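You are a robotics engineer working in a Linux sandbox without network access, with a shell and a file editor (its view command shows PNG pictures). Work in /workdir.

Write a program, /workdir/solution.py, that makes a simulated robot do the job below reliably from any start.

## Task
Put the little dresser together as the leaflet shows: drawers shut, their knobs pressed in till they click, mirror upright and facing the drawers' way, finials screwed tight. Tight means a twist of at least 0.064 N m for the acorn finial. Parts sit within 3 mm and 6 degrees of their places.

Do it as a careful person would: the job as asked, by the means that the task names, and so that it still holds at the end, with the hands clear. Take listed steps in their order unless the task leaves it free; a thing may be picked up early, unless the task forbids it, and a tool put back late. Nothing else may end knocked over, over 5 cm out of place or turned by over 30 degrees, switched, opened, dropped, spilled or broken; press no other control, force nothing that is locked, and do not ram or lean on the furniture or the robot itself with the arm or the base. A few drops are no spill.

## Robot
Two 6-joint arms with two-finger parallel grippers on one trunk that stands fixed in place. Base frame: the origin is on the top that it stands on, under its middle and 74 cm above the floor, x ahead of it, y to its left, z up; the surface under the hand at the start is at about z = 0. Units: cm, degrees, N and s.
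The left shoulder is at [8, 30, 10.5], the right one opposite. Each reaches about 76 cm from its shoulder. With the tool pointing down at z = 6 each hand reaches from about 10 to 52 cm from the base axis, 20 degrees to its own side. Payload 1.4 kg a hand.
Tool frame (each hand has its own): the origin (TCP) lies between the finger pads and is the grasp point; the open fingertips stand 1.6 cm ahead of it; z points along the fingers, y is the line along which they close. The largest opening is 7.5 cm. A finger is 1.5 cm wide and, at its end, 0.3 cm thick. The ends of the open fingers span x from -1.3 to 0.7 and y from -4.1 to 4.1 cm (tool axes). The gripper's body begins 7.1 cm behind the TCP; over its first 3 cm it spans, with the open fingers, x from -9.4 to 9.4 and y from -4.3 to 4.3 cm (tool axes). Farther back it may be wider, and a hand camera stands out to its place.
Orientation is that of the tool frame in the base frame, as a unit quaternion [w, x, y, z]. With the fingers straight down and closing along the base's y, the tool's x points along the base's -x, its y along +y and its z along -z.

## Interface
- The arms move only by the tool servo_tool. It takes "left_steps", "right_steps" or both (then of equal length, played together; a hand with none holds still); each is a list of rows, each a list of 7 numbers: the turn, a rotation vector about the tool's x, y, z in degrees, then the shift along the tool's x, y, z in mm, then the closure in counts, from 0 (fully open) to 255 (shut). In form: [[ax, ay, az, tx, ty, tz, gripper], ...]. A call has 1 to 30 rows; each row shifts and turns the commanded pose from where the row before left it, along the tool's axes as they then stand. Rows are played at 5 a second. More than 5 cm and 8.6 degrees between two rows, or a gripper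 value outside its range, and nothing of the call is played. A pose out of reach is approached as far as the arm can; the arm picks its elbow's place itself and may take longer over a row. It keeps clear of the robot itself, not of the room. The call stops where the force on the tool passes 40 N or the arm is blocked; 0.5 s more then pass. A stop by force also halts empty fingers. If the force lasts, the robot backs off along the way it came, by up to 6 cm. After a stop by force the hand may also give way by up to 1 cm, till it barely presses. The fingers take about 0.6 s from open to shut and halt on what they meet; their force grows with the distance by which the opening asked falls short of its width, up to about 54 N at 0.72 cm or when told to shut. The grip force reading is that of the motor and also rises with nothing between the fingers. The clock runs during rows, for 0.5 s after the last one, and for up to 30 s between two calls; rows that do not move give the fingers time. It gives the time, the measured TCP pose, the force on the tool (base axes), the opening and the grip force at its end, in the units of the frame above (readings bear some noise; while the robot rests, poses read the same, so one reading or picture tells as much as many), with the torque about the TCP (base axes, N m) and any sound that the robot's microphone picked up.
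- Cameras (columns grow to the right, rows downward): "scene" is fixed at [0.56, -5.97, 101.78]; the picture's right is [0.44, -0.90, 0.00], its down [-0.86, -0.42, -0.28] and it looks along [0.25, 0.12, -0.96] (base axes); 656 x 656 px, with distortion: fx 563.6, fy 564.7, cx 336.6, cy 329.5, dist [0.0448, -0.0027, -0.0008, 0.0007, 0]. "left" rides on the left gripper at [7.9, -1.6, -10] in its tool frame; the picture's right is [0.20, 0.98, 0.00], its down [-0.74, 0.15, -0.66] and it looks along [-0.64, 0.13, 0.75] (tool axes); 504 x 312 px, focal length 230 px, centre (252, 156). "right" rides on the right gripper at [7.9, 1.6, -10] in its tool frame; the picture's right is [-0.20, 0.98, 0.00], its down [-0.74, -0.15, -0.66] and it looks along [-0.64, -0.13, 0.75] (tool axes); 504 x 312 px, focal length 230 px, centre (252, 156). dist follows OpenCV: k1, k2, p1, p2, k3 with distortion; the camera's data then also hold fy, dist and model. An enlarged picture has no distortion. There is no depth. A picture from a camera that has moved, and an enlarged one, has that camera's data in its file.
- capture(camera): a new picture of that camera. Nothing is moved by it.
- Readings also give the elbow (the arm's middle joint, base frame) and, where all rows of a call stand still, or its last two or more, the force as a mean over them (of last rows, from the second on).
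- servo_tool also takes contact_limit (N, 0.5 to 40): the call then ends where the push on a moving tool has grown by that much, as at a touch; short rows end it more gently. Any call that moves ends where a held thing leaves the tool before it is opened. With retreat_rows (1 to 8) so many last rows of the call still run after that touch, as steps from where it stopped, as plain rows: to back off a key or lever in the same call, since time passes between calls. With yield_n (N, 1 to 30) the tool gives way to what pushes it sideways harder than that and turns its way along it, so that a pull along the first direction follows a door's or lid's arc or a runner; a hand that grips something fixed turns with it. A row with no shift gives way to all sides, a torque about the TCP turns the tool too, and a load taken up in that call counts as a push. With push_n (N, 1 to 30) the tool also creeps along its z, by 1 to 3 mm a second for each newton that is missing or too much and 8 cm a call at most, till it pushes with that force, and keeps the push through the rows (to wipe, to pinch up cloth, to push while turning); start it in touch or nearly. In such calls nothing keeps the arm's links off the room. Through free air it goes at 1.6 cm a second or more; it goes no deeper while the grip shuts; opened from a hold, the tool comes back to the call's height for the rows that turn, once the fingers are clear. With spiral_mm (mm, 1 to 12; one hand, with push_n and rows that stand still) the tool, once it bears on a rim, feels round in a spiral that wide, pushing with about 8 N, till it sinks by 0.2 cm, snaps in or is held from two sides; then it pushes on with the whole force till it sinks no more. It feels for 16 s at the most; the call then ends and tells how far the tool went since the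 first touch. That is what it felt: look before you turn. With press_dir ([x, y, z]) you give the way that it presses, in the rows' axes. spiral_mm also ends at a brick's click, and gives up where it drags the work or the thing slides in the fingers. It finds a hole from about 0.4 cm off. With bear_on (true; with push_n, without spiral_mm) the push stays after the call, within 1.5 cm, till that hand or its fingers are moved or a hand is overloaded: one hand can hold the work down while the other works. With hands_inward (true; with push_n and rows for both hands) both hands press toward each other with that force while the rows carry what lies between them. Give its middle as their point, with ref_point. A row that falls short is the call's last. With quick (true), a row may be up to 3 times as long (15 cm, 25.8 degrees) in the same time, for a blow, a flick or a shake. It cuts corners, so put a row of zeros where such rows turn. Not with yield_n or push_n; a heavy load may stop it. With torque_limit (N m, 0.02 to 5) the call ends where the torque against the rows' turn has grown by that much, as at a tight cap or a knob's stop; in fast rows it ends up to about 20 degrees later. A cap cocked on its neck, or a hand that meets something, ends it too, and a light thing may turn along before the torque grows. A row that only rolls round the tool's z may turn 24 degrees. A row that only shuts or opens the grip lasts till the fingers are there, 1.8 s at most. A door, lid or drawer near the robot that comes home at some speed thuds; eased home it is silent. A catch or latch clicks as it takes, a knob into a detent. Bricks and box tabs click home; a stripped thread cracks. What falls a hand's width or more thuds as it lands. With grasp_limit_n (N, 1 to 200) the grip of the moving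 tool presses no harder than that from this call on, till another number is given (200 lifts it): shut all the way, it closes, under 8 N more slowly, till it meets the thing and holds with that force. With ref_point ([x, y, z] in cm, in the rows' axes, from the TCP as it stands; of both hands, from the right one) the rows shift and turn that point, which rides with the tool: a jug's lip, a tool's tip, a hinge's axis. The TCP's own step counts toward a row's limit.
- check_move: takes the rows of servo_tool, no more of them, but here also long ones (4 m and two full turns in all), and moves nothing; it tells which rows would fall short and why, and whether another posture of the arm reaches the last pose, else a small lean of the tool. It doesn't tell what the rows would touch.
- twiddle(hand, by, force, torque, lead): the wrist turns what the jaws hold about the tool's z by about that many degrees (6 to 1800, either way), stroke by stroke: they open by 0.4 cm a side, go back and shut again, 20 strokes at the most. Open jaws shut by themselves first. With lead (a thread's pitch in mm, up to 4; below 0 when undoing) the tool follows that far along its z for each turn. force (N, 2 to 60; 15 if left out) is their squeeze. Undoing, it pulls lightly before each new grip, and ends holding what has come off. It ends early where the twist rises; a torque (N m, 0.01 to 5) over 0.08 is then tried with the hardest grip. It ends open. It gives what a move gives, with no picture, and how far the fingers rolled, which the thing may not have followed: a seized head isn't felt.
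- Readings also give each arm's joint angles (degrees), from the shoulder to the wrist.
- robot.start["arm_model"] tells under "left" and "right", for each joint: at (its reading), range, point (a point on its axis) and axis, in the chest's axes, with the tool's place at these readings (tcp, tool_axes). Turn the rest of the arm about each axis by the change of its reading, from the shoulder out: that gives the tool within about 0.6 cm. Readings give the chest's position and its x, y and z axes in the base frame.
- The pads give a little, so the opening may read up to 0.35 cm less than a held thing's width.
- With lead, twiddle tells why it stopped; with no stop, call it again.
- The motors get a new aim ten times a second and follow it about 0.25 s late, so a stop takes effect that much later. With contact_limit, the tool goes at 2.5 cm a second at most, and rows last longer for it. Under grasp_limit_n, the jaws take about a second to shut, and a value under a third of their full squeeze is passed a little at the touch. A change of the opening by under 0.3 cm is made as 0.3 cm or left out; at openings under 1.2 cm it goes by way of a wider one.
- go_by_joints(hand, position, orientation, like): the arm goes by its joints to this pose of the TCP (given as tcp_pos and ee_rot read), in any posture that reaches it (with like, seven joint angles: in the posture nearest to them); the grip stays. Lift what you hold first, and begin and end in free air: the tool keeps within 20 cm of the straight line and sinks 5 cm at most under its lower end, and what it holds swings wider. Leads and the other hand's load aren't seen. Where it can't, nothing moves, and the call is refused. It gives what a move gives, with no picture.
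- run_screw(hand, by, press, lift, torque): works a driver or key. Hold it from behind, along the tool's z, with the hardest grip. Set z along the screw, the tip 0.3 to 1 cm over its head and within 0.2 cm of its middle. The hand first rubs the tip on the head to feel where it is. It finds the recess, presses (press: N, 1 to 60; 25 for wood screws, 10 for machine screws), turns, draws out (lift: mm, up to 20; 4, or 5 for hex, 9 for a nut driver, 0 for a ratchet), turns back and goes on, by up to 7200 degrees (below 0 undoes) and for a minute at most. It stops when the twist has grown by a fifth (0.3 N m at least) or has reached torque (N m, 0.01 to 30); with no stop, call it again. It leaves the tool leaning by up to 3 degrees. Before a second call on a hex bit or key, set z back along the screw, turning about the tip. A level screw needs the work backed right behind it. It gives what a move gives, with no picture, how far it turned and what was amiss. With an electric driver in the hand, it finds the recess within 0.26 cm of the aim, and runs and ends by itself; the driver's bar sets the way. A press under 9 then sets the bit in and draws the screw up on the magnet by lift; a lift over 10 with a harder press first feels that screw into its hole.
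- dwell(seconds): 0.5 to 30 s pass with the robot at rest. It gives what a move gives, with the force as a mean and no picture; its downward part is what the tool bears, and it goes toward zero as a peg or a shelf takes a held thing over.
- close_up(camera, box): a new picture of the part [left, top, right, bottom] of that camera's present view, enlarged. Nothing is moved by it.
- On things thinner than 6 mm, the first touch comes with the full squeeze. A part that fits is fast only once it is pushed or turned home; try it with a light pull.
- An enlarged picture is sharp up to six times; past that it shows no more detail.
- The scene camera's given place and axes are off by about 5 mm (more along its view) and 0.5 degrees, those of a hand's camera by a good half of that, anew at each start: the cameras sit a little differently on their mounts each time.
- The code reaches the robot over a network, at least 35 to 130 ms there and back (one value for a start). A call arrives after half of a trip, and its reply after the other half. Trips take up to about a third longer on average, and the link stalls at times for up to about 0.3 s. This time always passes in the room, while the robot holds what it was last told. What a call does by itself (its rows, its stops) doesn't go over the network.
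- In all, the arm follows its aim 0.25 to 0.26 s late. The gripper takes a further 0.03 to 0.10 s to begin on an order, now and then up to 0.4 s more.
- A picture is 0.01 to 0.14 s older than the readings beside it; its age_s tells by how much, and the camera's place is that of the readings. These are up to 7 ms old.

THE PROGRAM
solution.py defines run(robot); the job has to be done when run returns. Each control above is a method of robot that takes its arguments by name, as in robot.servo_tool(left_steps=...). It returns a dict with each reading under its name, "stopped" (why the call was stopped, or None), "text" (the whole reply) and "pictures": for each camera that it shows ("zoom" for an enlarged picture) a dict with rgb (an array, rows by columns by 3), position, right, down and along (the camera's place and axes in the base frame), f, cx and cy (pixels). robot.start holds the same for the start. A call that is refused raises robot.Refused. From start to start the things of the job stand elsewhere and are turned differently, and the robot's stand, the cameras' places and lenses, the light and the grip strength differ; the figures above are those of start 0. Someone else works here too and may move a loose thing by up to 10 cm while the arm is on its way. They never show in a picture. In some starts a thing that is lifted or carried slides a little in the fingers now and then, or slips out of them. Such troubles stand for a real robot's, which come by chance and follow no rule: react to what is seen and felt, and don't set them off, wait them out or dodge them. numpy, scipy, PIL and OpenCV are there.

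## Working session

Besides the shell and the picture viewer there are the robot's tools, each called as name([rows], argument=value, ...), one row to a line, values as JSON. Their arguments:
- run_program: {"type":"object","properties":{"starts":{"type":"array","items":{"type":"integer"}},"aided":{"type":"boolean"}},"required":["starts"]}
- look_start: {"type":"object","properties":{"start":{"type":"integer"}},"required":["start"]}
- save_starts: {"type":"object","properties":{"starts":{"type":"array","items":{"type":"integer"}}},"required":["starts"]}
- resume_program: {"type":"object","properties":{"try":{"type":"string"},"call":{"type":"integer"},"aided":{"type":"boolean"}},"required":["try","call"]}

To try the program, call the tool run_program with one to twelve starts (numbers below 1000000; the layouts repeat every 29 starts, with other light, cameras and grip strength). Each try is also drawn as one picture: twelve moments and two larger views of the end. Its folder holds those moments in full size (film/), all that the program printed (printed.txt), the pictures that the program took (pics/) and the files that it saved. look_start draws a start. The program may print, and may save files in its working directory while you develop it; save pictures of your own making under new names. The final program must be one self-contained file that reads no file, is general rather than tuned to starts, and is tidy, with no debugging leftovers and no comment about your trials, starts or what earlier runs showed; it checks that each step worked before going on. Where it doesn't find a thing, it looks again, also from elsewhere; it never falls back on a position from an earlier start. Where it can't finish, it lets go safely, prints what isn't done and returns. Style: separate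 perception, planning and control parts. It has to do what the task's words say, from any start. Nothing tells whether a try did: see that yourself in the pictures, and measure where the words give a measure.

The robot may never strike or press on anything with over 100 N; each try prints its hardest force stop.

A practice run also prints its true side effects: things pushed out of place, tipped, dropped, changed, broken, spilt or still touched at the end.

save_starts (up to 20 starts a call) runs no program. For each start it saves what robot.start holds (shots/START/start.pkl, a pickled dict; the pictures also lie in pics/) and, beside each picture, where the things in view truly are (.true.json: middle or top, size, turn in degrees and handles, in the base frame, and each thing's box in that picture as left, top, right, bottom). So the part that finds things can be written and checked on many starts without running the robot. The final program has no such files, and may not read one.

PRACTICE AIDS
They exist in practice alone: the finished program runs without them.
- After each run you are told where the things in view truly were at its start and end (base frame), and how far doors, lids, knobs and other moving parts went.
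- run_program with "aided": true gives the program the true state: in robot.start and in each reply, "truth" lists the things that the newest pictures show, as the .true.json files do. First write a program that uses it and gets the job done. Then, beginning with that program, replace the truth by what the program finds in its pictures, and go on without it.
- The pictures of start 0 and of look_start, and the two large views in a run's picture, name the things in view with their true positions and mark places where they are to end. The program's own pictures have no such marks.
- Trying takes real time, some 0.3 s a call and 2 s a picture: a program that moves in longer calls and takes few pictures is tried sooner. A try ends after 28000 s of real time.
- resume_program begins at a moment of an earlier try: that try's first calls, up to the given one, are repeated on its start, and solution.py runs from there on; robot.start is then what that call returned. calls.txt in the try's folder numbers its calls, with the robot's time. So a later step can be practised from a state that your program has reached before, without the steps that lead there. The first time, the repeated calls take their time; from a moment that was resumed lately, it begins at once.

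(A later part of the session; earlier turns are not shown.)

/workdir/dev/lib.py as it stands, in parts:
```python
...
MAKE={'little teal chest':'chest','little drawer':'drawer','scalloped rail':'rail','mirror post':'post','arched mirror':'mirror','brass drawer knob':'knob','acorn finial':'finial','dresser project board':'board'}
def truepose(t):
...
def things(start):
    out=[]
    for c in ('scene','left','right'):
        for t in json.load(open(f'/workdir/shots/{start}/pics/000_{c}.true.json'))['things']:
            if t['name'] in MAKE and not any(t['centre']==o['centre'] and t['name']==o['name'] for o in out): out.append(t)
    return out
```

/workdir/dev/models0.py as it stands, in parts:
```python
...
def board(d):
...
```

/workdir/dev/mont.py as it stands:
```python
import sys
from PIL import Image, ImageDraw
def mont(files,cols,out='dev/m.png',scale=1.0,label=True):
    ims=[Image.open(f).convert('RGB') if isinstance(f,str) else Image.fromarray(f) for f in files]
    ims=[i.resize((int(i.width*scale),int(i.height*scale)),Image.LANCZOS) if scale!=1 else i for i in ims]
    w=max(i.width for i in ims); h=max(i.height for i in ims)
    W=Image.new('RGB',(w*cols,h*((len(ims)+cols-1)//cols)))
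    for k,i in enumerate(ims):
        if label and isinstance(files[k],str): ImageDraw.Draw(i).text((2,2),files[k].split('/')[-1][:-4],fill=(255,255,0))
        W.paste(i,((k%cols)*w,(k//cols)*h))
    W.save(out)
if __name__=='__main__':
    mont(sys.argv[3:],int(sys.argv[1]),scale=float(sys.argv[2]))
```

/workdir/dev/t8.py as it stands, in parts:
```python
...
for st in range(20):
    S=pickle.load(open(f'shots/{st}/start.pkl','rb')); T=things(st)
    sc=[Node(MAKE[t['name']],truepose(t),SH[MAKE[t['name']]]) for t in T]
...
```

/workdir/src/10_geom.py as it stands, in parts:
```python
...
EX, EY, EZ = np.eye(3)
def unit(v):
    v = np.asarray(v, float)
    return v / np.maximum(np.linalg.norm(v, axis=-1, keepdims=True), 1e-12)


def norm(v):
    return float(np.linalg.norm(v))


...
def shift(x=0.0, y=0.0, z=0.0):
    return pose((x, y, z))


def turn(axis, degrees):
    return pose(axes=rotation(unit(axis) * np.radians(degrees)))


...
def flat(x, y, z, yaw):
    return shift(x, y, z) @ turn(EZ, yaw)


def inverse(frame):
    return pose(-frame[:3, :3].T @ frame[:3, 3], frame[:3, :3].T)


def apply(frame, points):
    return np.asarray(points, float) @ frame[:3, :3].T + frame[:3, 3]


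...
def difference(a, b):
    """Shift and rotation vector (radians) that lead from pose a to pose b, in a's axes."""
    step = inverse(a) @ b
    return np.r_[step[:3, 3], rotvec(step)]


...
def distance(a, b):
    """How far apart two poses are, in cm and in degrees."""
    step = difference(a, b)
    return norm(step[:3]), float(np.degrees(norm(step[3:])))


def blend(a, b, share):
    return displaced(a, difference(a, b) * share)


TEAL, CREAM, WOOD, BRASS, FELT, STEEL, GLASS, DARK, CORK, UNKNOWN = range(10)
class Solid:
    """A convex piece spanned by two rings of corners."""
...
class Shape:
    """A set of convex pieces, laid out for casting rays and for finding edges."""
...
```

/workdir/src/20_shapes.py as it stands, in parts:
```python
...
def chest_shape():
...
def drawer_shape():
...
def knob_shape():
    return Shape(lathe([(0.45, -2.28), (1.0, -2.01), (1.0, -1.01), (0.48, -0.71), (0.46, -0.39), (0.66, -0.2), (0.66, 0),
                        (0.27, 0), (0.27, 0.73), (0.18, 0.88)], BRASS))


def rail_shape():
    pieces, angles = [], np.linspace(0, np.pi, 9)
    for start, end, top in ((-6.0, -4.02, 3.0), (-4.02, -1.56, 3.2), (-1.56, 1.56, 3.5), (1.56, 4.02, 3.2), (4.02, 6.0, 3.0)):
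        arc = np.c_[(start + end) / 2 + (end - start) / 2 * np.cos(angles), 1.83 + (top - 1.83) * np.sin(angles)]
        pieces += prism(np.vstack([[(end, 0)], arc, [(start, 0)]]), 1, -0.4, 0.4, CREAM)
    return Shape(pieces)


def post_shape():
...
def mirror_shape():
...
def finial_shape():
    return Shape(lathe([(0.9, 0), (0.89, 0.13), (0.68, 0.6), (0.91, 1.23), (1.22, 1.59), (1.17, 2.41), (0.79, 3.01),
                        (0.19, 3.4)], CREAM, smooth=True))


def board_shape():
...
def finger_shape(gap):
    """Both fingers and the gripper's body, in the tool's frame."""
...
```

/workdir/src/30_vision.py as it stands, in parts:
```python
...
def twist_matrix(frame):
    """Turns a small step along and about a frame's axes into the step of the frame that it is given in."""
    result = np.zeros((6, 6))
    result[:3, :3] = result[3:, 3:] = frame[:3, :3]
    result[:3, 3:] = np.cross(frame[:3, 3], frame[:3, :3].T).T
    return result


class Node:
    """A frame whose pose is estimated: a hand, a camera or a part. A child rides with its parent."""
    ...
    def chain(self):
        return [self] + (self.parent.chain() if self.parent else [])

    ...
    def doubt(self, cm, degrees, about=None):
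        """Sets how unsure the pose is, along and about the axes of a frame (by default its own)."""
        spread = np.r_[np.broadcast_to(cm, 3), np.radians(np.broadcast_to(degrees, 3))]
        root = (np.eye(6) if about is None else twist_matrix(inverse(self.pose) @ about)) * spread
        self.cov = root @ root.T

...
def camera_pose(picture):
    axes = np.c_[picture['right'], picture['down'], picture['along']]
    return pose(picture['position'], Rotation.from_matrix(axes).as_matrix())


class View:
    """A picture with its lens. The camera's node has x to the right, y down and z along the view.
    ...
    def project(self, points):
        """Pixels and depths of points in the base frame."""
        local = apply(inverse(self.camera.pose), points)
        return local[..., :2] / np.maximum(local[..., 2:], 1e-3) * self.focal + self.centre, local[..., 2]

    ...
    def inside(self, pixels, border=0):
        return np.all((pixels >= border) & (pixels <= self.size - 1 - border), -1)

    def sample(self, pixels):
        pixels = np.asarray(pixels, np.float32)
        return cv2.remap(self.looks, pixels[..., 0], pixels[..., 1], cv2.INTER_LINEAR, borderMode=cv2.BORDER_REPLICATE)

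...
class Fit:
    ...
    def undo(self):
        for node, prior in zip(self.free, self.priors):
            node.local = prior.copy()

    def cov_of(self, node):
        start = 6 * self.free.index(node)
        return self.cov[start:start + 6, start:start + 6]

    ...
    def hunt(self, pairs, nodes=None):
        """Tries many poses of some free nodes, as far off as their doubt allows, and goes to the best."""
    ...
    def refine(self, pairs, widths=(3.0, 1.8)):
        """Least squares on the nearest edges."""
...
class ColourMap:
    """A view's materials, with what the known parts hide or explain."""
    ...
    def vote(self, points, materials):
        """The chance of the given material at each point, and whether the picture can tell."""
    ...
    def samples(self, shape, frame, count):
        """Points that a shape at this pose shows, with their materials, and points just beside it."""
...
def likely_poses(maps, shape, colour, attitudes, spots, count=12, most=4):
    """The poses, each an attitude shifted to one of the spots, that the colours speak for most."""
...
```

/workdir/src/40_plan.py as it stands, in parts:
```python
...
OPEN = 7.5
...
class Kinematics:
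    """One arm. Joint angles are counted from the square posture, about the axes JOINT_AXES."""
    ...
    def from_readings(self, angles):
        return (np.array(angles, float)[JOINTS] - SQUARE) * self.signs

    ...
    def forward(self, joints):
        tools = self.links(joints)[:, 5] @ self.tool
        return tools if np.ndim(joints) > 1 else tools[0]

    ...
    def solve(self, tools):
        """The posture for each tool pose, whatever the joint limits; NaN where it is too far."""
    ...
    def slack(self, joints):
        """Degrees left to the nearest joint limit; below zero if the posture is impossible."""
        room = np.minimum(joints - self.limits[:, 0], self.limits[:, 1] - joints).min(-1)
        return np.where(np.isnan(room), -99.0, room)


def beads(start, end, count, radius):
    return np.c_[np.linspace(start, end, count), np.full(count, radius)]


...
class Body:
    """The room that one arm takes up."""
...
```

```bash
cd /workdir; cat > src/25_kit.py <<'E'


class Kind:
    """One sort of part.

    Holds are (point, closing axis, width) in its frame; a turned part has no closing axis of its own. Attitudes are the
    poses in which it may lie, with its middle over the origin of a level top."""

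    def __init__(self, name, shape, colour, holds=(), attitudes=(), turned=False, foot=None):
        self.name, self.shape, self.colour, self.holds, self.turned = name, shape, colour, holds, turned
        self.boxes = np.stack([shape.low, shape.high], 1)
        if foot is not None:
            self.boxes = np.vstack([self.boxes, [foot]])
        lattice = np.vstack([np.stack(np.meshgrid(*(np.linspace(a, b, int((b - a) / 1.5) + 2) for a, b in zip(*corners))),
                                      -1).reshape(-1, 3) for corners in self.boxes])
        if turned:
            lattice = shape.corners
        lattice = lattice[np.unique(np.round(lattice / 0.5), axis=0, return_index=True)[1]]
        self.beads = np.c_[lattice, np.zeros(len(lattice))]
        self.attitudes = [self._lying(attitude) for attitude in attitudes]

    def _lying(self, attitude):
        middle = apply(attitude, self.shape.middle)
        return shift(-middle[0], -middle[1], -apply(attitude, self.beads[:, :3])[:, 2].min()) @ attitude


UPRIGHT = np.eye(4)
BOARD = Kind('board', board_shape(), CORK)
CHEST = Kind('chest', chest_shape(), TEAL, [((x, 2.37, 8.2), axis, 2.96) for x in (-8.81, 8.81) for axis in (EX, EY)],
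             [UPRIGHT], foot=((-10.5, -5.0, 0), (10.5, 5.0, 1.22)))
DRAWER = Kind('drawer', drawer_shape(), FELT, [((0, -0.25, 1.1), EY, 1.5)], [turn(EX, -1.6)])
KNOB = Kind('knob', knob_shape(), BRASS, [((0, 0, -1.5), None, 2.0)], [turn(EX, 90)], turned=True)
RAIL = Kind('rail', rail_shape(), CREAM, [((0, 0, 2.6), EY, 0.8)], [UPRIGHT, turn(EX, 90)])
POST = Kind('post', post_shape(), TEAL, [((0, 0, 12.8), EY, 1.58)], [turn(EX, 90), turn(EX, -90), turn(EY, -90)])
MIRROR = Kind('mirror', mirror_shape(), CREAM, [((0, 0, 13.6), EY, 1.18)], [turn(EX, 90), turn(EX, -90)])
FINIAL = Kind('finial', finial_shape(), CREAM, [((0, 0, 2.0), None, 2.4)], [turn(EX, 85), turn(EX, 122), UPRIGHT], turned=True)

BOARD_TOP = 0.6

# How the kit is laid out in the holders of its board, with the play that each holder leaves (cm, degrees).
KIT = [(DRAWER, shift(-20.5, y, 2.82) @ turn(EX, -1.6) @ shift(y=-4.3), (0.3, 0.3, 0.02), (0.2, 0.1, 1.5)) for y in (-7.1, 6.4)]
KIT += [(KNOB, shift(-31.5, y, 2.39) @ turn(EX, -90), (0.1, 0.02, 0.2), (1.0, 3.0, 0)) for y in (1.0, -7.0)]
KIT += [(RAIL, shift(23.5, -2.5, BOARD_TOP), (0.2, 0.08, 0.02), (3.0, 0.1, 0.7))]
KIT += [(POST, flat(x, -9.5, BOARD_TOP, yaw), (0.1, 0.1, 0.03), (4.0, 4.0, 3.0)) for x, yaw in ((17.5, 0), (24.5, 180))]
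KIT += [(MIRROR, shift(23.5, 5.5, BOARD_TOP), (0.2, 0.08, 0.02), (2.0, 0.1, 0.7))]
E
cat > src/50_control.py <<'E'


# ======================================================================================================
# Control: moving soft arms exactly
# ======================================================================================================

STIFFNESS = np.radians([80.0, 80.0, 80.0, 10.0, 10.0, 10.0])


class Trouble(Exception):
    """A step did not work."""


class Offsets:
    """How far the true joint angles lie from their readings.

    A Gaussian process with a steady share, a share that changes with the posture, and play that changes with travel."""

    STEADY, BENDING, PLAY = np.array([1.3, 1.3, 1.3, 1.3, 1.3, 2.0]), 0.55, 0.18

    def __init__(self):
        self.samples = []

    def _kernel(self, a, b):
        near = np.exp(-0.5 * np.sum(((a[:, None, :6] - b[None, :, :6]) / (35, 30, 30, 35, 35, 70)) ** 2, 2))
        still = np.exp(-np.abs(a[:, None, 6:] - b[None, :, 6:]) / 1.5)
        values = self.STEADY ** 2 + self.BENDING ** 2 * near[..., None] + self.PLAY ** 2 * still
        return np.einsum('abi,ij->aibj', values, np.eye(6)).reshape(6 * len(a), 6 * len(b))

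    def predict(self, joints, travel):
        here = np.r_[joints, travel][None]
        prior = self._kernel(here, here)
        if not self.samples:
            return np.zeros(6), prior
        chosen = self.samples[-3:] + sorted(self.samples[:-3], key=lambda sample: norm(sample[0][:6] - joints))[:12]
        places, information = np.array([s[0] for s in chosen]), block_diag(*[s[1] for s in chosen])
        cross = self._kernel(places, here)
        gain = np.linalg.solve((np.eye(len(information)) + information @ self._kernel(places, places)).T, cross).T
        return gain @ np.concatenate([s[2] for s in chosen]), prior - gain @ information @ cross

    def learn(self, joints, travel, before, after):
        """Keeps what a picture added, given the mean and covariance before and after it."""
        (mean, cov), (new_mean, new_cov) = before, after
        information = np.linalg.inv(new_cov) - np.linalg.inv(cov)
        pull = np.linalg.solve(new_cov, new_mean) - np.linalg.solve(cov, mean)
        fading = np.linalg.inv(np.eye(6) + information * 0.03 ** 2)
        self.samples = [s for s in self.samples if norm(s[0][6:] - travel) > 0.15]
        self.samples.append((np.r_[joints, travel], fading @ information, fading @ pull))


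class Leads:
    """How far a command has to run ahead of each joint: its sag, and its friction in the way that it moves."""

    def __init__(self):
        self.values = np.c_[np.zeros(6), (0.4, 0.75, 0.9, 1.0, 0.8, 0.85)]
        self.cov = np.tile(np.diag([0.5 ** 2, 0.2 ** 2]), (6, 1, 1))

    def lead(self, ways):
        return self.values[:, 0] + self.values[:, 1] * ways

    def unsettle(self, degrees):
        self.cov[:, 0, 0] += degrees ** 2

    def learn(self, joint, way, lead):
        row = np.array([1.0, way])
        gain = self.cov[joint] @ row / (row @ self.cov[joint] @ row + 0.15 ** 2)
        self.values[joint] += gain * np.clip(lead - row @ self.values[joint], -1.5, 1.5)
        self.cov[joint] -= np.outer(gain, row @ self.cov[joint]) - np.diag([0.05 ** 2, 0.02 ** 2])


class Link:
    """The robot's calls. Every reply brings both hands up to date."""

    def __init__(self, robot):
        self.robot, self.sounds = robot, []
        self.left, self.right = self.hands = [Hand(self, side, robot.start) for side in ('left', 'right')]

    def call(self, name, **arguments):
        reply = getattr(self.robot, name)(**arguments)
        for hand in self.hands:
            hand.read(reply)
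        self.sounds += [word for word in ('click', 'thud', 'crack') if word in str(reply.get('text', '')).lower()]
        return reply

    def picture(self, camera, box=None):
        if box is None:
            return self.call('capture', camera=camera)['pictures'][camera]
        return self.call('close_up', camera=camera, box=[float(side) for side in box])['pictures']['zoom']

    def play(self, commands, **options):
        """Plays lists of commanded postures, one for each hand that moves."""
        rows = {hand: hand.rows(postures) for hand, postures in commands.items()}
        count = max(len(steps) for steps in rows.values())
        for hand, steps in rows.items():
            steps += [[0.0] * 6 + [hand.closure]] * (count - len(steps))
        for start in range(0, count, 30):
            reply = self.call('servo_tool', **{hand.side + '_steps': steps[start:start + 30] for hand, steps in rows.items()},
                              **options)
            if reply.get('stopped'):
                for hand in rows:
                    hand.command = hand.kinematics.forward(hand.joints)
                    hand.leads.unsettle(2.0)
                raise Trouble('a move was stopped: ' + str(reply['stopped']))


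class Hand:
    """One arm. Postures and poses that it is given are true ones; it allows for its offsets, sag and friction."""

    def __init__(self, link, side, start):
        self.link, self.side = link, side
        self.kinematics = Kinematics(start['arm_model'][side], np.array(start['chest position']))
        self.offsets, self.leads, self.travel, self.closure = Offsets(), Leads(), np.zeros(6), 0
        self.joints = self.kinematics.from_readings(start[side + '_joint angles'])
        self.node, self.gap, self.load = Node(side + ' hand'), None, None
        self.read(start)
        self.command = self.kinematics.forward(self.joints)
        self.camera = Node(side + ' camera', inverse(self.command) @ camera_pose(start['pictures'][side]), parent=self.node)
        self.camera.doubt(0.2, 0.3)
        self.body = Body(self.kinematics, self.camera.local[1, 3])

    @property
    def other(self):
        return self.link.right if self is self.link.left else self.link.left

    @property
    def pose(self):
        return self.node.pose

    @property
    def posture(self):
        return self.joints + self.offset

    def read(self, reply):
        if self.side + '_joint angles' not in reply:
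            return
        joints = self.kinematics.from_readings(reply[self.side + '_joint angles'])
        gap = float(reply[self.side + '_finger_gap'])
        if gap != self.gap:
            self.gap, self.node.shape = gap, finger_shape(gap)
        self.travel = self.travel + np.abs(joints - self.joints)
        self.joints = joints
        self._locate()

    def _locate(self):
        self.offset, self.offset_cov = self.offsets.predict(self.joints, self.travel)
        self.node.local = self.kinematics.forward(self.posture)
        jacobian = self._tool_jacobian()
        self.node.cov = jacobian @ self.offset_cov @ jacobian.T

    def _tool_jacobian(self):
        axes = self.pose[:3, :3].T
        return block_diag(axes, axes) @ self.kinematics.jacobian(self.posture)

    def learn(self, cov):
        """Takes in the pose that a fit has given the hand's node."""
        back = np.linalg.inv(self._tool_jacobian())
        after = self.offset + back @ difference(self.kinematics.forward(self.posture), self.pose), back @ cov @ back.T
        self.offsets.learn(self.joints, self.travel, (self.offset, self.offset_cov), after)
        self._locate()

    def spheres(self):
        """The arm with the gripper's body, and the fingers."""
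        arm, gripper, fingers, _ = self.body.spheres(self.posture[None], self.gap)
        return np.vstack([arm[0], gripper[0]]), fingers[0]

    def rows(self, postures):
        """Rows of servo_tool that lead the commanded pose through the postures."""
        rows = []
        for goal in self.kinematics.forward(np.atleast_2d(postures)):
            cm, degrees = distance(self.command, goal)
            start, count = self.command, int(max(cm / 4.8, degrees / 8.4)) + 1
            for index in range(count):
                reached = blend(start, goal, (index + 1) / count)
                step = difference(self.command, reached)
                rows.append([float(value) for value in np.r_[np.degrees(step[3:]), 10 * step[:3]]] + [self.closure])
                self.command = reached
        return rows

    def bending(self, force, point=None):
        """The lead of each joint that makes the tool press with a force (N, base axes) at a point."""
        arm = np.zeros(3) if point is None else point - self.pose[:3, 3]
        return np.degrees(self.kinematics.jacobian(self.posture).T @ np.r_[force, np.cross(arm, force)]) / 100 / STIFFNESS

    def commands(self, postures):
        """Commands that make the joints pass through true postures, and the way that each joint moves."""
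        shares = np.linspace(0, 1, len(postures))[:, None]
        moved = np.abs(np.diff(np.vstack([self.posture, postures]), axis=0)).sum(0)
        final = self.offsets.predict(postures[-1] - self.offset, self.travel + moved)[0]
        aims = postures - self.offset - shares * (final - self.offset)
        padded = np.vstack([self.joints, aims, aims[-1]])
        ways = np.clip((padded[2:] - padded[:-2]) / 0.02, -1, 1) * (moved > 0.07)
        ways[-1] = ways[max(len(ways) - 2, 0)]
        limits = self.kinematics.limits
        return np.clip(aims + self.leads.lead(ways), limits[:, 0] + 0.3, limits[:, 1] - 0.3), ways

    def follow(self, way, pace=1.0, extra=0.0, free=True):
        """Goes along a list of postures. A move through free air also teaches the leads."""
        postures = paced(self.kinematics, np.vstack([self.posture, way]), pace)
        commands, ways = self.commands(postures)
        commands = commands + extra
        start = self.joints
        self.link.play({self: np.vstack([commands, commands[-1]])})
        if free:
            self.leads.unsettle(min(0.4, 0.01 * norm(self.joints - start)))
            last = postures[-1] - postures[max(len(postures) - 5, 0)]
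            for joint in np.flatnonzero((np.abs(last) > 0.4) & (np.abs(self.joints - start) > 0.4) & (last * ways[-1] > 0)):
                self.leads.learn(joint, np.sign(last[joint]), commands[-1, joint] - self.joints[joint])

    def glide(self, *tools, pace=0.25, **options):
        """Goes in straight lines through tool poses."""
        line = [self.pose]
        for tool in tools:
            cm, degrees = distance(line[-1], tool)
            line += [blend(line[-1], tool, share) for share in np.linspace(0, 1, int(max(cm, degrees / 4)) + 2)[1:]]
        way = self.kinematics.solve(line[1:])
        if self.kinematics.slack(way - self.offset).min() < -2:
            raise Trouble('a pose is out of reach')
        self.follow(way, pace, **options)

    def settle(self, tool, point=None, tolerance=0.08, tries=3):
        """Glides to a pose, and again while a point that rides with the tool (base frame, as it will lie) is off."""
        local = np.zeros(3) if point is None else apply(inverse(tool), point)
        for _ in range(tries):
            if norm(apply(self.pose, local) - apply(tool, local)) < tolerance and distance(self.pose, tool)[1] < 1.2:
                break
            self.glide(tool)

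    def relax(self):
        """Takes the push off every joint."""
        self.link.play({self: [self.joints + self.leads.lead(0)] * 2})

    def set_gap(self, gap, force=None):
        """Opens or shuts the fingers, pressing no harder than force."""
        self.closure = int(np.clip(round((1 - (gap + 0.04) / OPEN) * 255), 0, 255)) if gap > 0 else 255
        options = {} if force is None else {'grasp_limit_n': force}
        self.link.play({self: [self.kinematics.solve(self.command)] * 2}, **options)
E
cat >> src/40_plan.py <<'E'


def paced(kinematics, way, pace):
    """Postures, one for each row, along a way through joint space; they slow down at its corners and its ends."""
    steps = np.diff(way, axis=0)
    ways = unit(steps)
    corners = [0] + [i + 1 for i in range(len(steps) - 1) if ways[i] @ ways[i + 1] < 0.85] + [len(steps)]
    rows = []
    for first, last in zip(corners, corners[1:]):
        dense = np.vstack([way[first]] + [np.linspace(way[i], way[i + 1], 4)[1:] for i in range(first, last)])
        tools = kinematics.forward(dense)
        cosines = (np.einsum('nab,nab->n', tools[1:, :3, :3], tools[:-1, :3, :3]) - 1) / 2
        lengths = np.max([np.linalg.norm(np.diff(tools[:, :3, 3], axis=0), axis=1) / 3.2,
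                          np.degrees(np.arccos(np.clip(cosines, -1, 1))) / 6.0, np.abs(np.diff(dense, axis=0)).max(1) / 6.0], 0)
        total = np.r_[0, np.cumsum(lengths + 1e-9)]
        times = np.linspace(0, 1, int(total[-1] / pace) + 3)[1:]
        marks = total[-1] * (0.3 * times + 0.7 * times ** 2 * (3 - 2 * times))
        rows += list(np.column_stack([np.interp(marks, total, column) for column in dense.T]))
    return np.array(rows)
E
cat > src/35_bench.py <<'E'


class Part(Node):
    """A thing on the bench. It is unknown, lies loose, is held, or is fitted to the dresser."""

    def __init__(self, kind, name=None):
        super().__init__(name or kind.name, shape=kind.shape)
        self.kind, self.known, self.fitted, self.holder_play = kind, False, False, None

    @property
    def middle(self):
        return apply(self.pose, self.shape.middle)

    def lay(self, frame):
        """Notes that it lies loose at about this pose."""
        self.parent, self.local, self.known, self.fitted, self.holder_play = None, frame.copy(), True, False, None
        self.loosen()

    def loosen(self, scale=1.0):
        """Allows for the ways in which it can lie otherwise than thought."""
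        if self.holder_play:
            self.doubt(*self.holder_play)
        elif self.kind.turned:
            along = unit(self.pose[:3, 2] * (1, 1, 0) + (1e-3, 0, 0))
            self.doubt((0.3 * scale, 0.3 * scale, 0.12), (6 * scale, 6 * scale, 0), pose(self.middle, self.pose[:3, :3]))
            about = twist_matrix(inverse(self.pose) @ pose(self.middle, np.c_[along, np.cross(EZ, along), EZ]))
            root = about * np.r_[0.3 * scale, 0.3 * scale, 0.12, 0, np.radians([4 * scale, 5 * scale])]
            self.cov = root @ root.T
        else:
            self.doubt((0.25 * scale, 0.25 * scale, 0.01), (0.05, 0.05, 1.2 * scale), pose(self.middle))


class Bench:
    """What is known of the board and the parts, and the looking that keeps it up to date."""

    def __init__(self, link):
        self.link, self.start = link, link.robot.start['pictures']
        self.overhead = Node('scene camera', camera_pose(self.start['scene']))
        self.board, self.chest = Part(BOARD), Part(CHEST)
        self.kit = [Part(kind) for kind, *_ in KIT]
        self.drawers, self.knobs, (self.rail,), self.posts, (self.mirror,) = (
            [part for part in self.kit if part.kind is kind] for kind in (DRAWER, KNOB, RAIL, POST, MIRROR))
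        self.finials = [Part(FINIAL), Part(FINIAL)]
        self.parts = [self.board, self.chest] + self.kit + self.finials

    def known(self):
        return [part for part in self.parts if part.known]

    def scene(self):
        return self.known() + [hand.node for hand in self.link.hands]

    def support(self, points):
        """Height of the board or the table under points."""
        local = apply(inverse(self.board.pose), points)
        return BOARD_TOP * ((np.abs(local[..., 0]) < 36) & (np.abs(local[..., 1]) < 15))

    def view(self, hand=None, box=None, picture=None):
        """A picture from a hand or, with none, from the scene camera."""
        picture = picture or self.link.picture(hand.side if hand else 'scene', box)
        screens = [other.spheres()[0] + (0, 0, 0, 0.4) for other in self.link.hands if other is not hand]
        return View(picture, hand.camera if hand else self.overhead, np.vstack(screens))

    def close_view(self, hand, points, least=130):
        """An enlarged picture round some points, or None if they are not in the camera's field."""
        wide = View(self.start[hand.side if hand else 'scene'], hand.camera if hand else self.overhead)
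        pixels, depths = wide.project(np.asarray(points))
        pixels = pixels[(depths > 3) & wide.inside(pixels, -30)]
        if not len(pixels):
            return None
        size = wide.size * np.clip(max((np.ptp(pixels, axis=0) + 30) / wide.size), least / wide.size[0], 1)
        corner = np.clip((pixels.min(0) + pixels.max(0) - size) / 2, 0, wide.size - size)
        return self.view(hand, np.r_[corner, corner + size])

    def measure(self, views, subjects=()):
        """Fits the cameras' carriers and the subjects to some views. Returns the subjects that were recognised."""
        hands = [hand for hand in self.link.hands if any(view.camera is hand.camera for view in views)]
        carriers = [hand.node for hand in hands] + [self.overhead] * any(view.camera is self.overhead for view in views)
        parts = list(subjects) + [part for part in self.known() if part not in subjects and part.shape.radius > 4]
        pairs = [(view, part) for view in views for part in parts if self._may_show(view, part)]
        while True:
            fit = Fit(carriers + [part for part in subjects if part in parts], self.scene())
            for carrier in carriers:
                fit.hunt([(view, part) for view, part in pairs if carrier in view.camera.chain()
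                          and carrier not in part.chain()], [carrier])
            for part in fit.free[len(carriers):]:
                fit.hunt([(view, shown) for view, shown in pairs if part in shown.chain()], [part])
            fit.refine(pairs)
            evidence = {part: fit.evidence(part) for part in parts}
            absent = [part for part, (share, count) in evidence.items() if count and share < 0.33]
            if not absent:
                break
            fit.undo()
            parts = [part for part in parts if part not in absent]
            pairs = [(view, part) for view, part in pairs if part in parts]
        for hand in hands:
            hand.learn(fit.cov_of(hand.node))
        self.last_fit = fit
        return [part for part in subjects if part in parts and evidence[part][1] >= 20]

    @staticmethod
    def _may_show(view, part):
        pixel, depth = view.project(part.middle)
        return depth > -part.shape.radius and (depth < 2 * part.shape.radius
                                               or view.inside(pixel, -1.5 * part.shape.radius * view.focal[0] / depth))

    def calibrate(self, hand, view):
        """Finds how a hand's camera sits on its mount, from the edges of the fingers."""
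        size, view.size = view.size, np.minimum(view.size, (view.size[0], 225))
        fit = Fit([hand.camera], [hand.node])
        fit.hunt([(view, hand.node)])
        fit.refine([(view, hand.node)])
        view.size = size
        if fit.evidence()[0] < 0.35:
            fit.undo()

    def find_board(self):
        """Finds the board with the kit in its holders, and the hands' true places beside it, in the first pictures."""
        solids = list(BOARD.shape.solids)
        for kind, home, *_ in KIT:
            solids += [Solid(*np.split(apply(home, solid.corners), 2), solid.material) for solid in kind.shape.solids]
        views = [self.view(hand, picture=self.start[hand.side]) for hand in self.link.hands]
        overhead = self.view(picture=self.start['scene'])
        for hand, view in zip(self.link.hands, views):
            self.calibrate(hand, view)
        maps = [ColourMap(view, [hand.node for hand in self.link.hands]) for view in [overhead] + views]
        spots = np.stack(np.meshgrid(np.arange(24, 41, 0.8), np.arange(-8, 13, 0.8), 0), -1).reshape(-1, 3)
        guesses = likely_poses(maps, Shape(solids), CORK, [turn(EZ, yaw) for yaw in range(-104, -75, 2)], spots, 45, 1)
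        if not guesses:
            raise Trouble('the board was not found')
        self.board.lay(guesses[0][1])
        for part, (_, home, cm, degrees) in zip(self.kit, KIT):
            part.parent, part.local, part.known, part.holder_play = self.board, home.copy(), True, (cm, degrees)
            part.loosen()
        self.board.loosen(3)
        self.overhead.doubt(0.3, 0.3)
        fit = Fit([self.board, self.overhead], self.scene())
        pairs = [(overhead, part) for part in self.known()]
        fit.hunt(pairs, [self.board])
        fit.refine(pairs)
        self.overhead.doubt(0.1, 0.1)
        for view in views:
            self.measure([view])
        return [overhead] + views

    def find(self, part, views, centre, radius):
        """Searches some views for a part that lies loose within a radius of a point."""
        kind, part.known = part.kind, False
        maps = [ColourMap(view, self.scene()) for view in views]
        step = float(np.clip(kind.shape.radius / 8, 0.35, 1.0))
        spots = np.stack(np.meshgrid(*[np.arange(-radius, radius, step)] * 2, 0), -1).reshape(-1, 3)
        spots = spots[np.linalg.norm(spots, axis=1) < radius] + (centre[0], centre[1], 0)
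        spots[:, 2] = self.support(spots)
        height = apply(kind.attitudes[0], kind.shape.middle)[2] * EZ
        votes = [m.vote(spots + height, kind.colour) for m in maps]
        if kind is not MIRROR:
            spots = spots[np.max([chance * usable for chance, usable in votes], 0) > 0.4]
        yaws = range(0, 360, 30 if kind.turned else 10)
        attitudes = [turn(EZ, yaw) @ attitude for attitude in kind.attitudes
                     for yaw in ([0] if kind.turned and attitude[2, 2] > 0.99 else yaws)]
        best = 0.42, None
        for colours, frame in likely_poses(maps, kind.shape, kind.colour, attitudes, spots, 9 if kind.turned else 16):
            part.lay(frame)
            part.loosen(2.5)
            fit, pairs = Fit([part], self.scene()), [(view, part) for view in views]
            fit.hunt(pairs)
            fit.refine(pairs)
            share, count = fit.evidence()
            if count >= 10 and share + 0.15 * min(colours - 0.4, 0.4) > best[0]:
                best = share + 0.15 * min(colours - 0.4, 0.4), part.pose
        part.known = best[1] is not None
        if part.known:
            part.lay(best[1])
        self.last_score = best[0]
        return part.known
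E
cat > dev/t10.py <<'E'
from lib import *
class Fake:
    def __init__(s,st): s.start=pickle.load(open(f'shots/{st}/start.pkl','rb'))
for st in [int(a) for a in sys.argv[1:]] or range(20):
    t0=time.time(); L=Link(Fake(st)); B=Bench(L); V=B.find_board(); T=things(st); t1=time.time()
    tb=truepose([t for t in T if 'board' in t['name']][0]); W=tb@inverse(B.board.pose)
    def err(p):
        c=[truepose(t) for t in T if MAKE[t['name']]==p.kind.name]
        if not p.known: return 'none'
        e=min(c,key=lambda F:norm(apply(F,p.shape.middle)-apply(W,p.middle)))
        return '%.1f/%.0f(%.2f)'%(norm(apply(e,p.shape.middle)-apply(W,p.middle)),distance(e,W@p.pose)[1] if p is B.chest else 0,B.last_score)
    B.find(B.chest,V,B.board.pose[:3,3],14); s=err(B.chest); t2=time.time()
    for f in B.finials: B.find(f,V,apply(B.board.pose,(25,-5,0)),24); s+=' '+err(f)
    print(st,'board',(difference(tb,B.board.pose)*[1,1,1,57,57,57])[[0,1,5]].round(1),s,L.left.offset.round(1),L.right.offset.round(1),'t %.1f %.1f %.1f'%(t1-t0,t2-t1,time.time()-t2))
E
python3 dev/t10.py
```

```text
0 board [-0.2 -0.8  0. ] 0.0/0(0.76) 0.3/0(0.89) 0.7/0(0.80) [ 0.2 -1.3  1.3  0.1  0.5  2.3] [ 0.2 -2.2  2.7  0.   0.7  3.4] t 3.7 0.9 1.9
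1 board [-0.2  0.4 -0.8] 0.1/0(0.81) 0.6/0(0.74) none [-0.4  0.2 -1.3  1.   0.9 -2.7] [-0.2  0.8  1.4  0.8  0.6 -3.7] t 3.7 1.0 2.2
2 board [ 0.6  0.  -0.3] 0.0/0(0.81) 0.1/0(0.79) 0.6/0(0.69) [-1.3 -1.8  1.4 -2.1 -0.  -1.7] [ 0.3 -0.6 -0.1  0.6 -2.7 -0.1] t 3.6 1.0 1.6
3 board [ 0.3  0.1 -0.2] 0.1/1(0.73) 0.2/0(0.76) 0.3/0(0.70) [-0.3  0.1 -0.8  0.6 -0.2  1.2] [-0.6  1.3 -1.   1.6 -0.  -4.3] t 3.5 1.2 1.7
4 board [ 0.6  0.7 -0.8] 0.1/0(0.69) 0.6/0(0.85) 0.9/0(0.56) [-0.6  1.1 -2.3  1.1 -0.8  2.1] [-0.6 -1.6  1.3 -1.9  0.   3.2] t 3.8 1.2 1.5
5 board [-0.2 -0.4  0.2] 0.1/1(0.60) 0.2/0(0.67) 0.1/0(0.75) [ 1.  -1.3  1.1  0.  -1.3  1. ] [ 1.  -2.9  2.3 -1.6 -1.6 -3.4] t 4.0 1.1 2.0
6 board [ 0.7  0.5 -0.3] 0.0/0(0.74) 0.1/0(0.75) 0.2/0(0.89) [-0.9  0.6 -1.7  0.5 -0.9  0.4] [-0.2  0.2 -1.1  0.3 -1.7  3.1] t 3.6 1.1 1.4
7 board [-0.4  0.4  0.2] 0.3/0(0.72) 0.1/0(0.86) 0.1/0(0.83) [ 1.6  0.3 -1.1  1.3 -1.4  1.8] [0.6 0.4 0.3 0.1 0.8 2.1] t 3.4 1.0 1.9
8 board [0.9 0.4 0.1] 0.1/0(0.76) 0.6/0(0.83) 0.4/0(0.45) [-2.  -0.1 -0.6 -0.1  1.3  0.6] [-0.7  0.4  0.6  0.9 -0.9  2.9] t 3.6 0.9 2.4
9 board [-0.3  0.1 -0.3] 0.1/0(0.81) 0.5/0(0.89) 0.6/0(0.79) [ 1.5 -1.   0.8 -0.7 -1.2  3.6] [ 0.8 -1.4  1.2 -1.3 -0.6 -0. ] t 3.5 1.2 1.7
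10 board [-0.6  0.1  0.3] 0.7/5(0.56) 0.7/0(0.69) 0.1/0(0.63) [ 1.   0.1 -0.8  0.7 -0.2 -2. ] [ 0.8  2.9 -4.3  3.6  0.3 -1.4] t 3.3 0.8 2.0
11 board [ 0.6  0.3 -0. ] 0.2/0(0.70) none none [-1.7 -0.4 -0.7  0.8  1.4 -1.1] [-0.7  0.8 -0.8  0.   0.8  3.6] t 3.4 1.3 1.9
12 board [ 0.4  0.5 -0.4] 0.1/0(0.72) 0.1/0(0.69) 0.6/0(0.88) [-0.8  0.1 -1.   0.6 -0.5 -1.9] [-0.1  0.4 -1.4  0.6 -1.3  1.4] t 3.5 1.0 1.3
13 board [0.  0.3 0.3] 0.1/0(0.70) 0.6/0(0.84) none [-0.  -2.   1.8 -3.1  0.9  1.8] [-0.8  2.4  0.1 -0.2  0.3 -3.2] t 3.7 1.2 2.3
14 board [ 0.  -0.3  0.2] 0.0/0(0.67) 0.7/0(0.86) 0.8/0(0.57) [ 0.1  0.2 -0.7  2.6 -0.4  0.9] [-0.4 -0.7  0.3 -0.   1.8  2.7] t 3.7 1.0 1.5
15 board [-0.2  0.8  0.1] 0.1/0(0.73) 0.2/0(0.73) 0.7/0(0.43) [ 0.7  0.7 -1.7  0.4  0.6  4.4] [-0.5 -1.   0.9  2.7  0.7 -5.8] t 4.1 1.1 2.4
16 board [-0.1  0.1 -0.1] 0.1/0(0.78) 35.0/0(0.48) 0.3/0(0.67) [ 0.1  0.  -0.4  0.3 -0.1 -0.5] [-0.1  1.3 -1.7  1.6  0.8  1.3] t 3.6 1.0 2.1
17 board [-0.3 -0.   0.6] 0.2/0(0.76) 0.6/0(0.75) none [ 1.2  0.9 -1.5  2.1 -1.7 -2.2] [ 1.1 -0.9  1.1 -1.1 -1.   3.9] t 3.8 1.3 1.5
18 board [0.1 0.7 0.2] 0.1/0(0.76) 0.5/0(0.84) none [-1.2  0.6 -1.8  0.8  2.  -1.3] [ 0.2  1.1 -2.3  0.4 -1.6 -3.9] t 3.9 1.0 1.7
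19 board [ 0.  -1.9  1. ] 0.4/1(0.73) 0.5/0(0.64) 0.3/0(0.63) [-0.4 -2.1  2.7  1.6  1.6 -0.2] [ 0.1 -1.   1.9  2.4 -0.6  0.4] t 3.7 1.7 1.8
```

```bash
cd /workdir && ls && wc -l src/*.py
```

```text
dev
pics
runs
shots
solution.py
src
start0
   13 src/00_head.py
  179 src/10_geom.py
   96 src/20_shapes.py
   45 src/25_kit.py
  389 src/30_vision.py
  174 src/35_bench.py
  271 src/40_plan.py
  236 src/50_control.py
 1403 total
```

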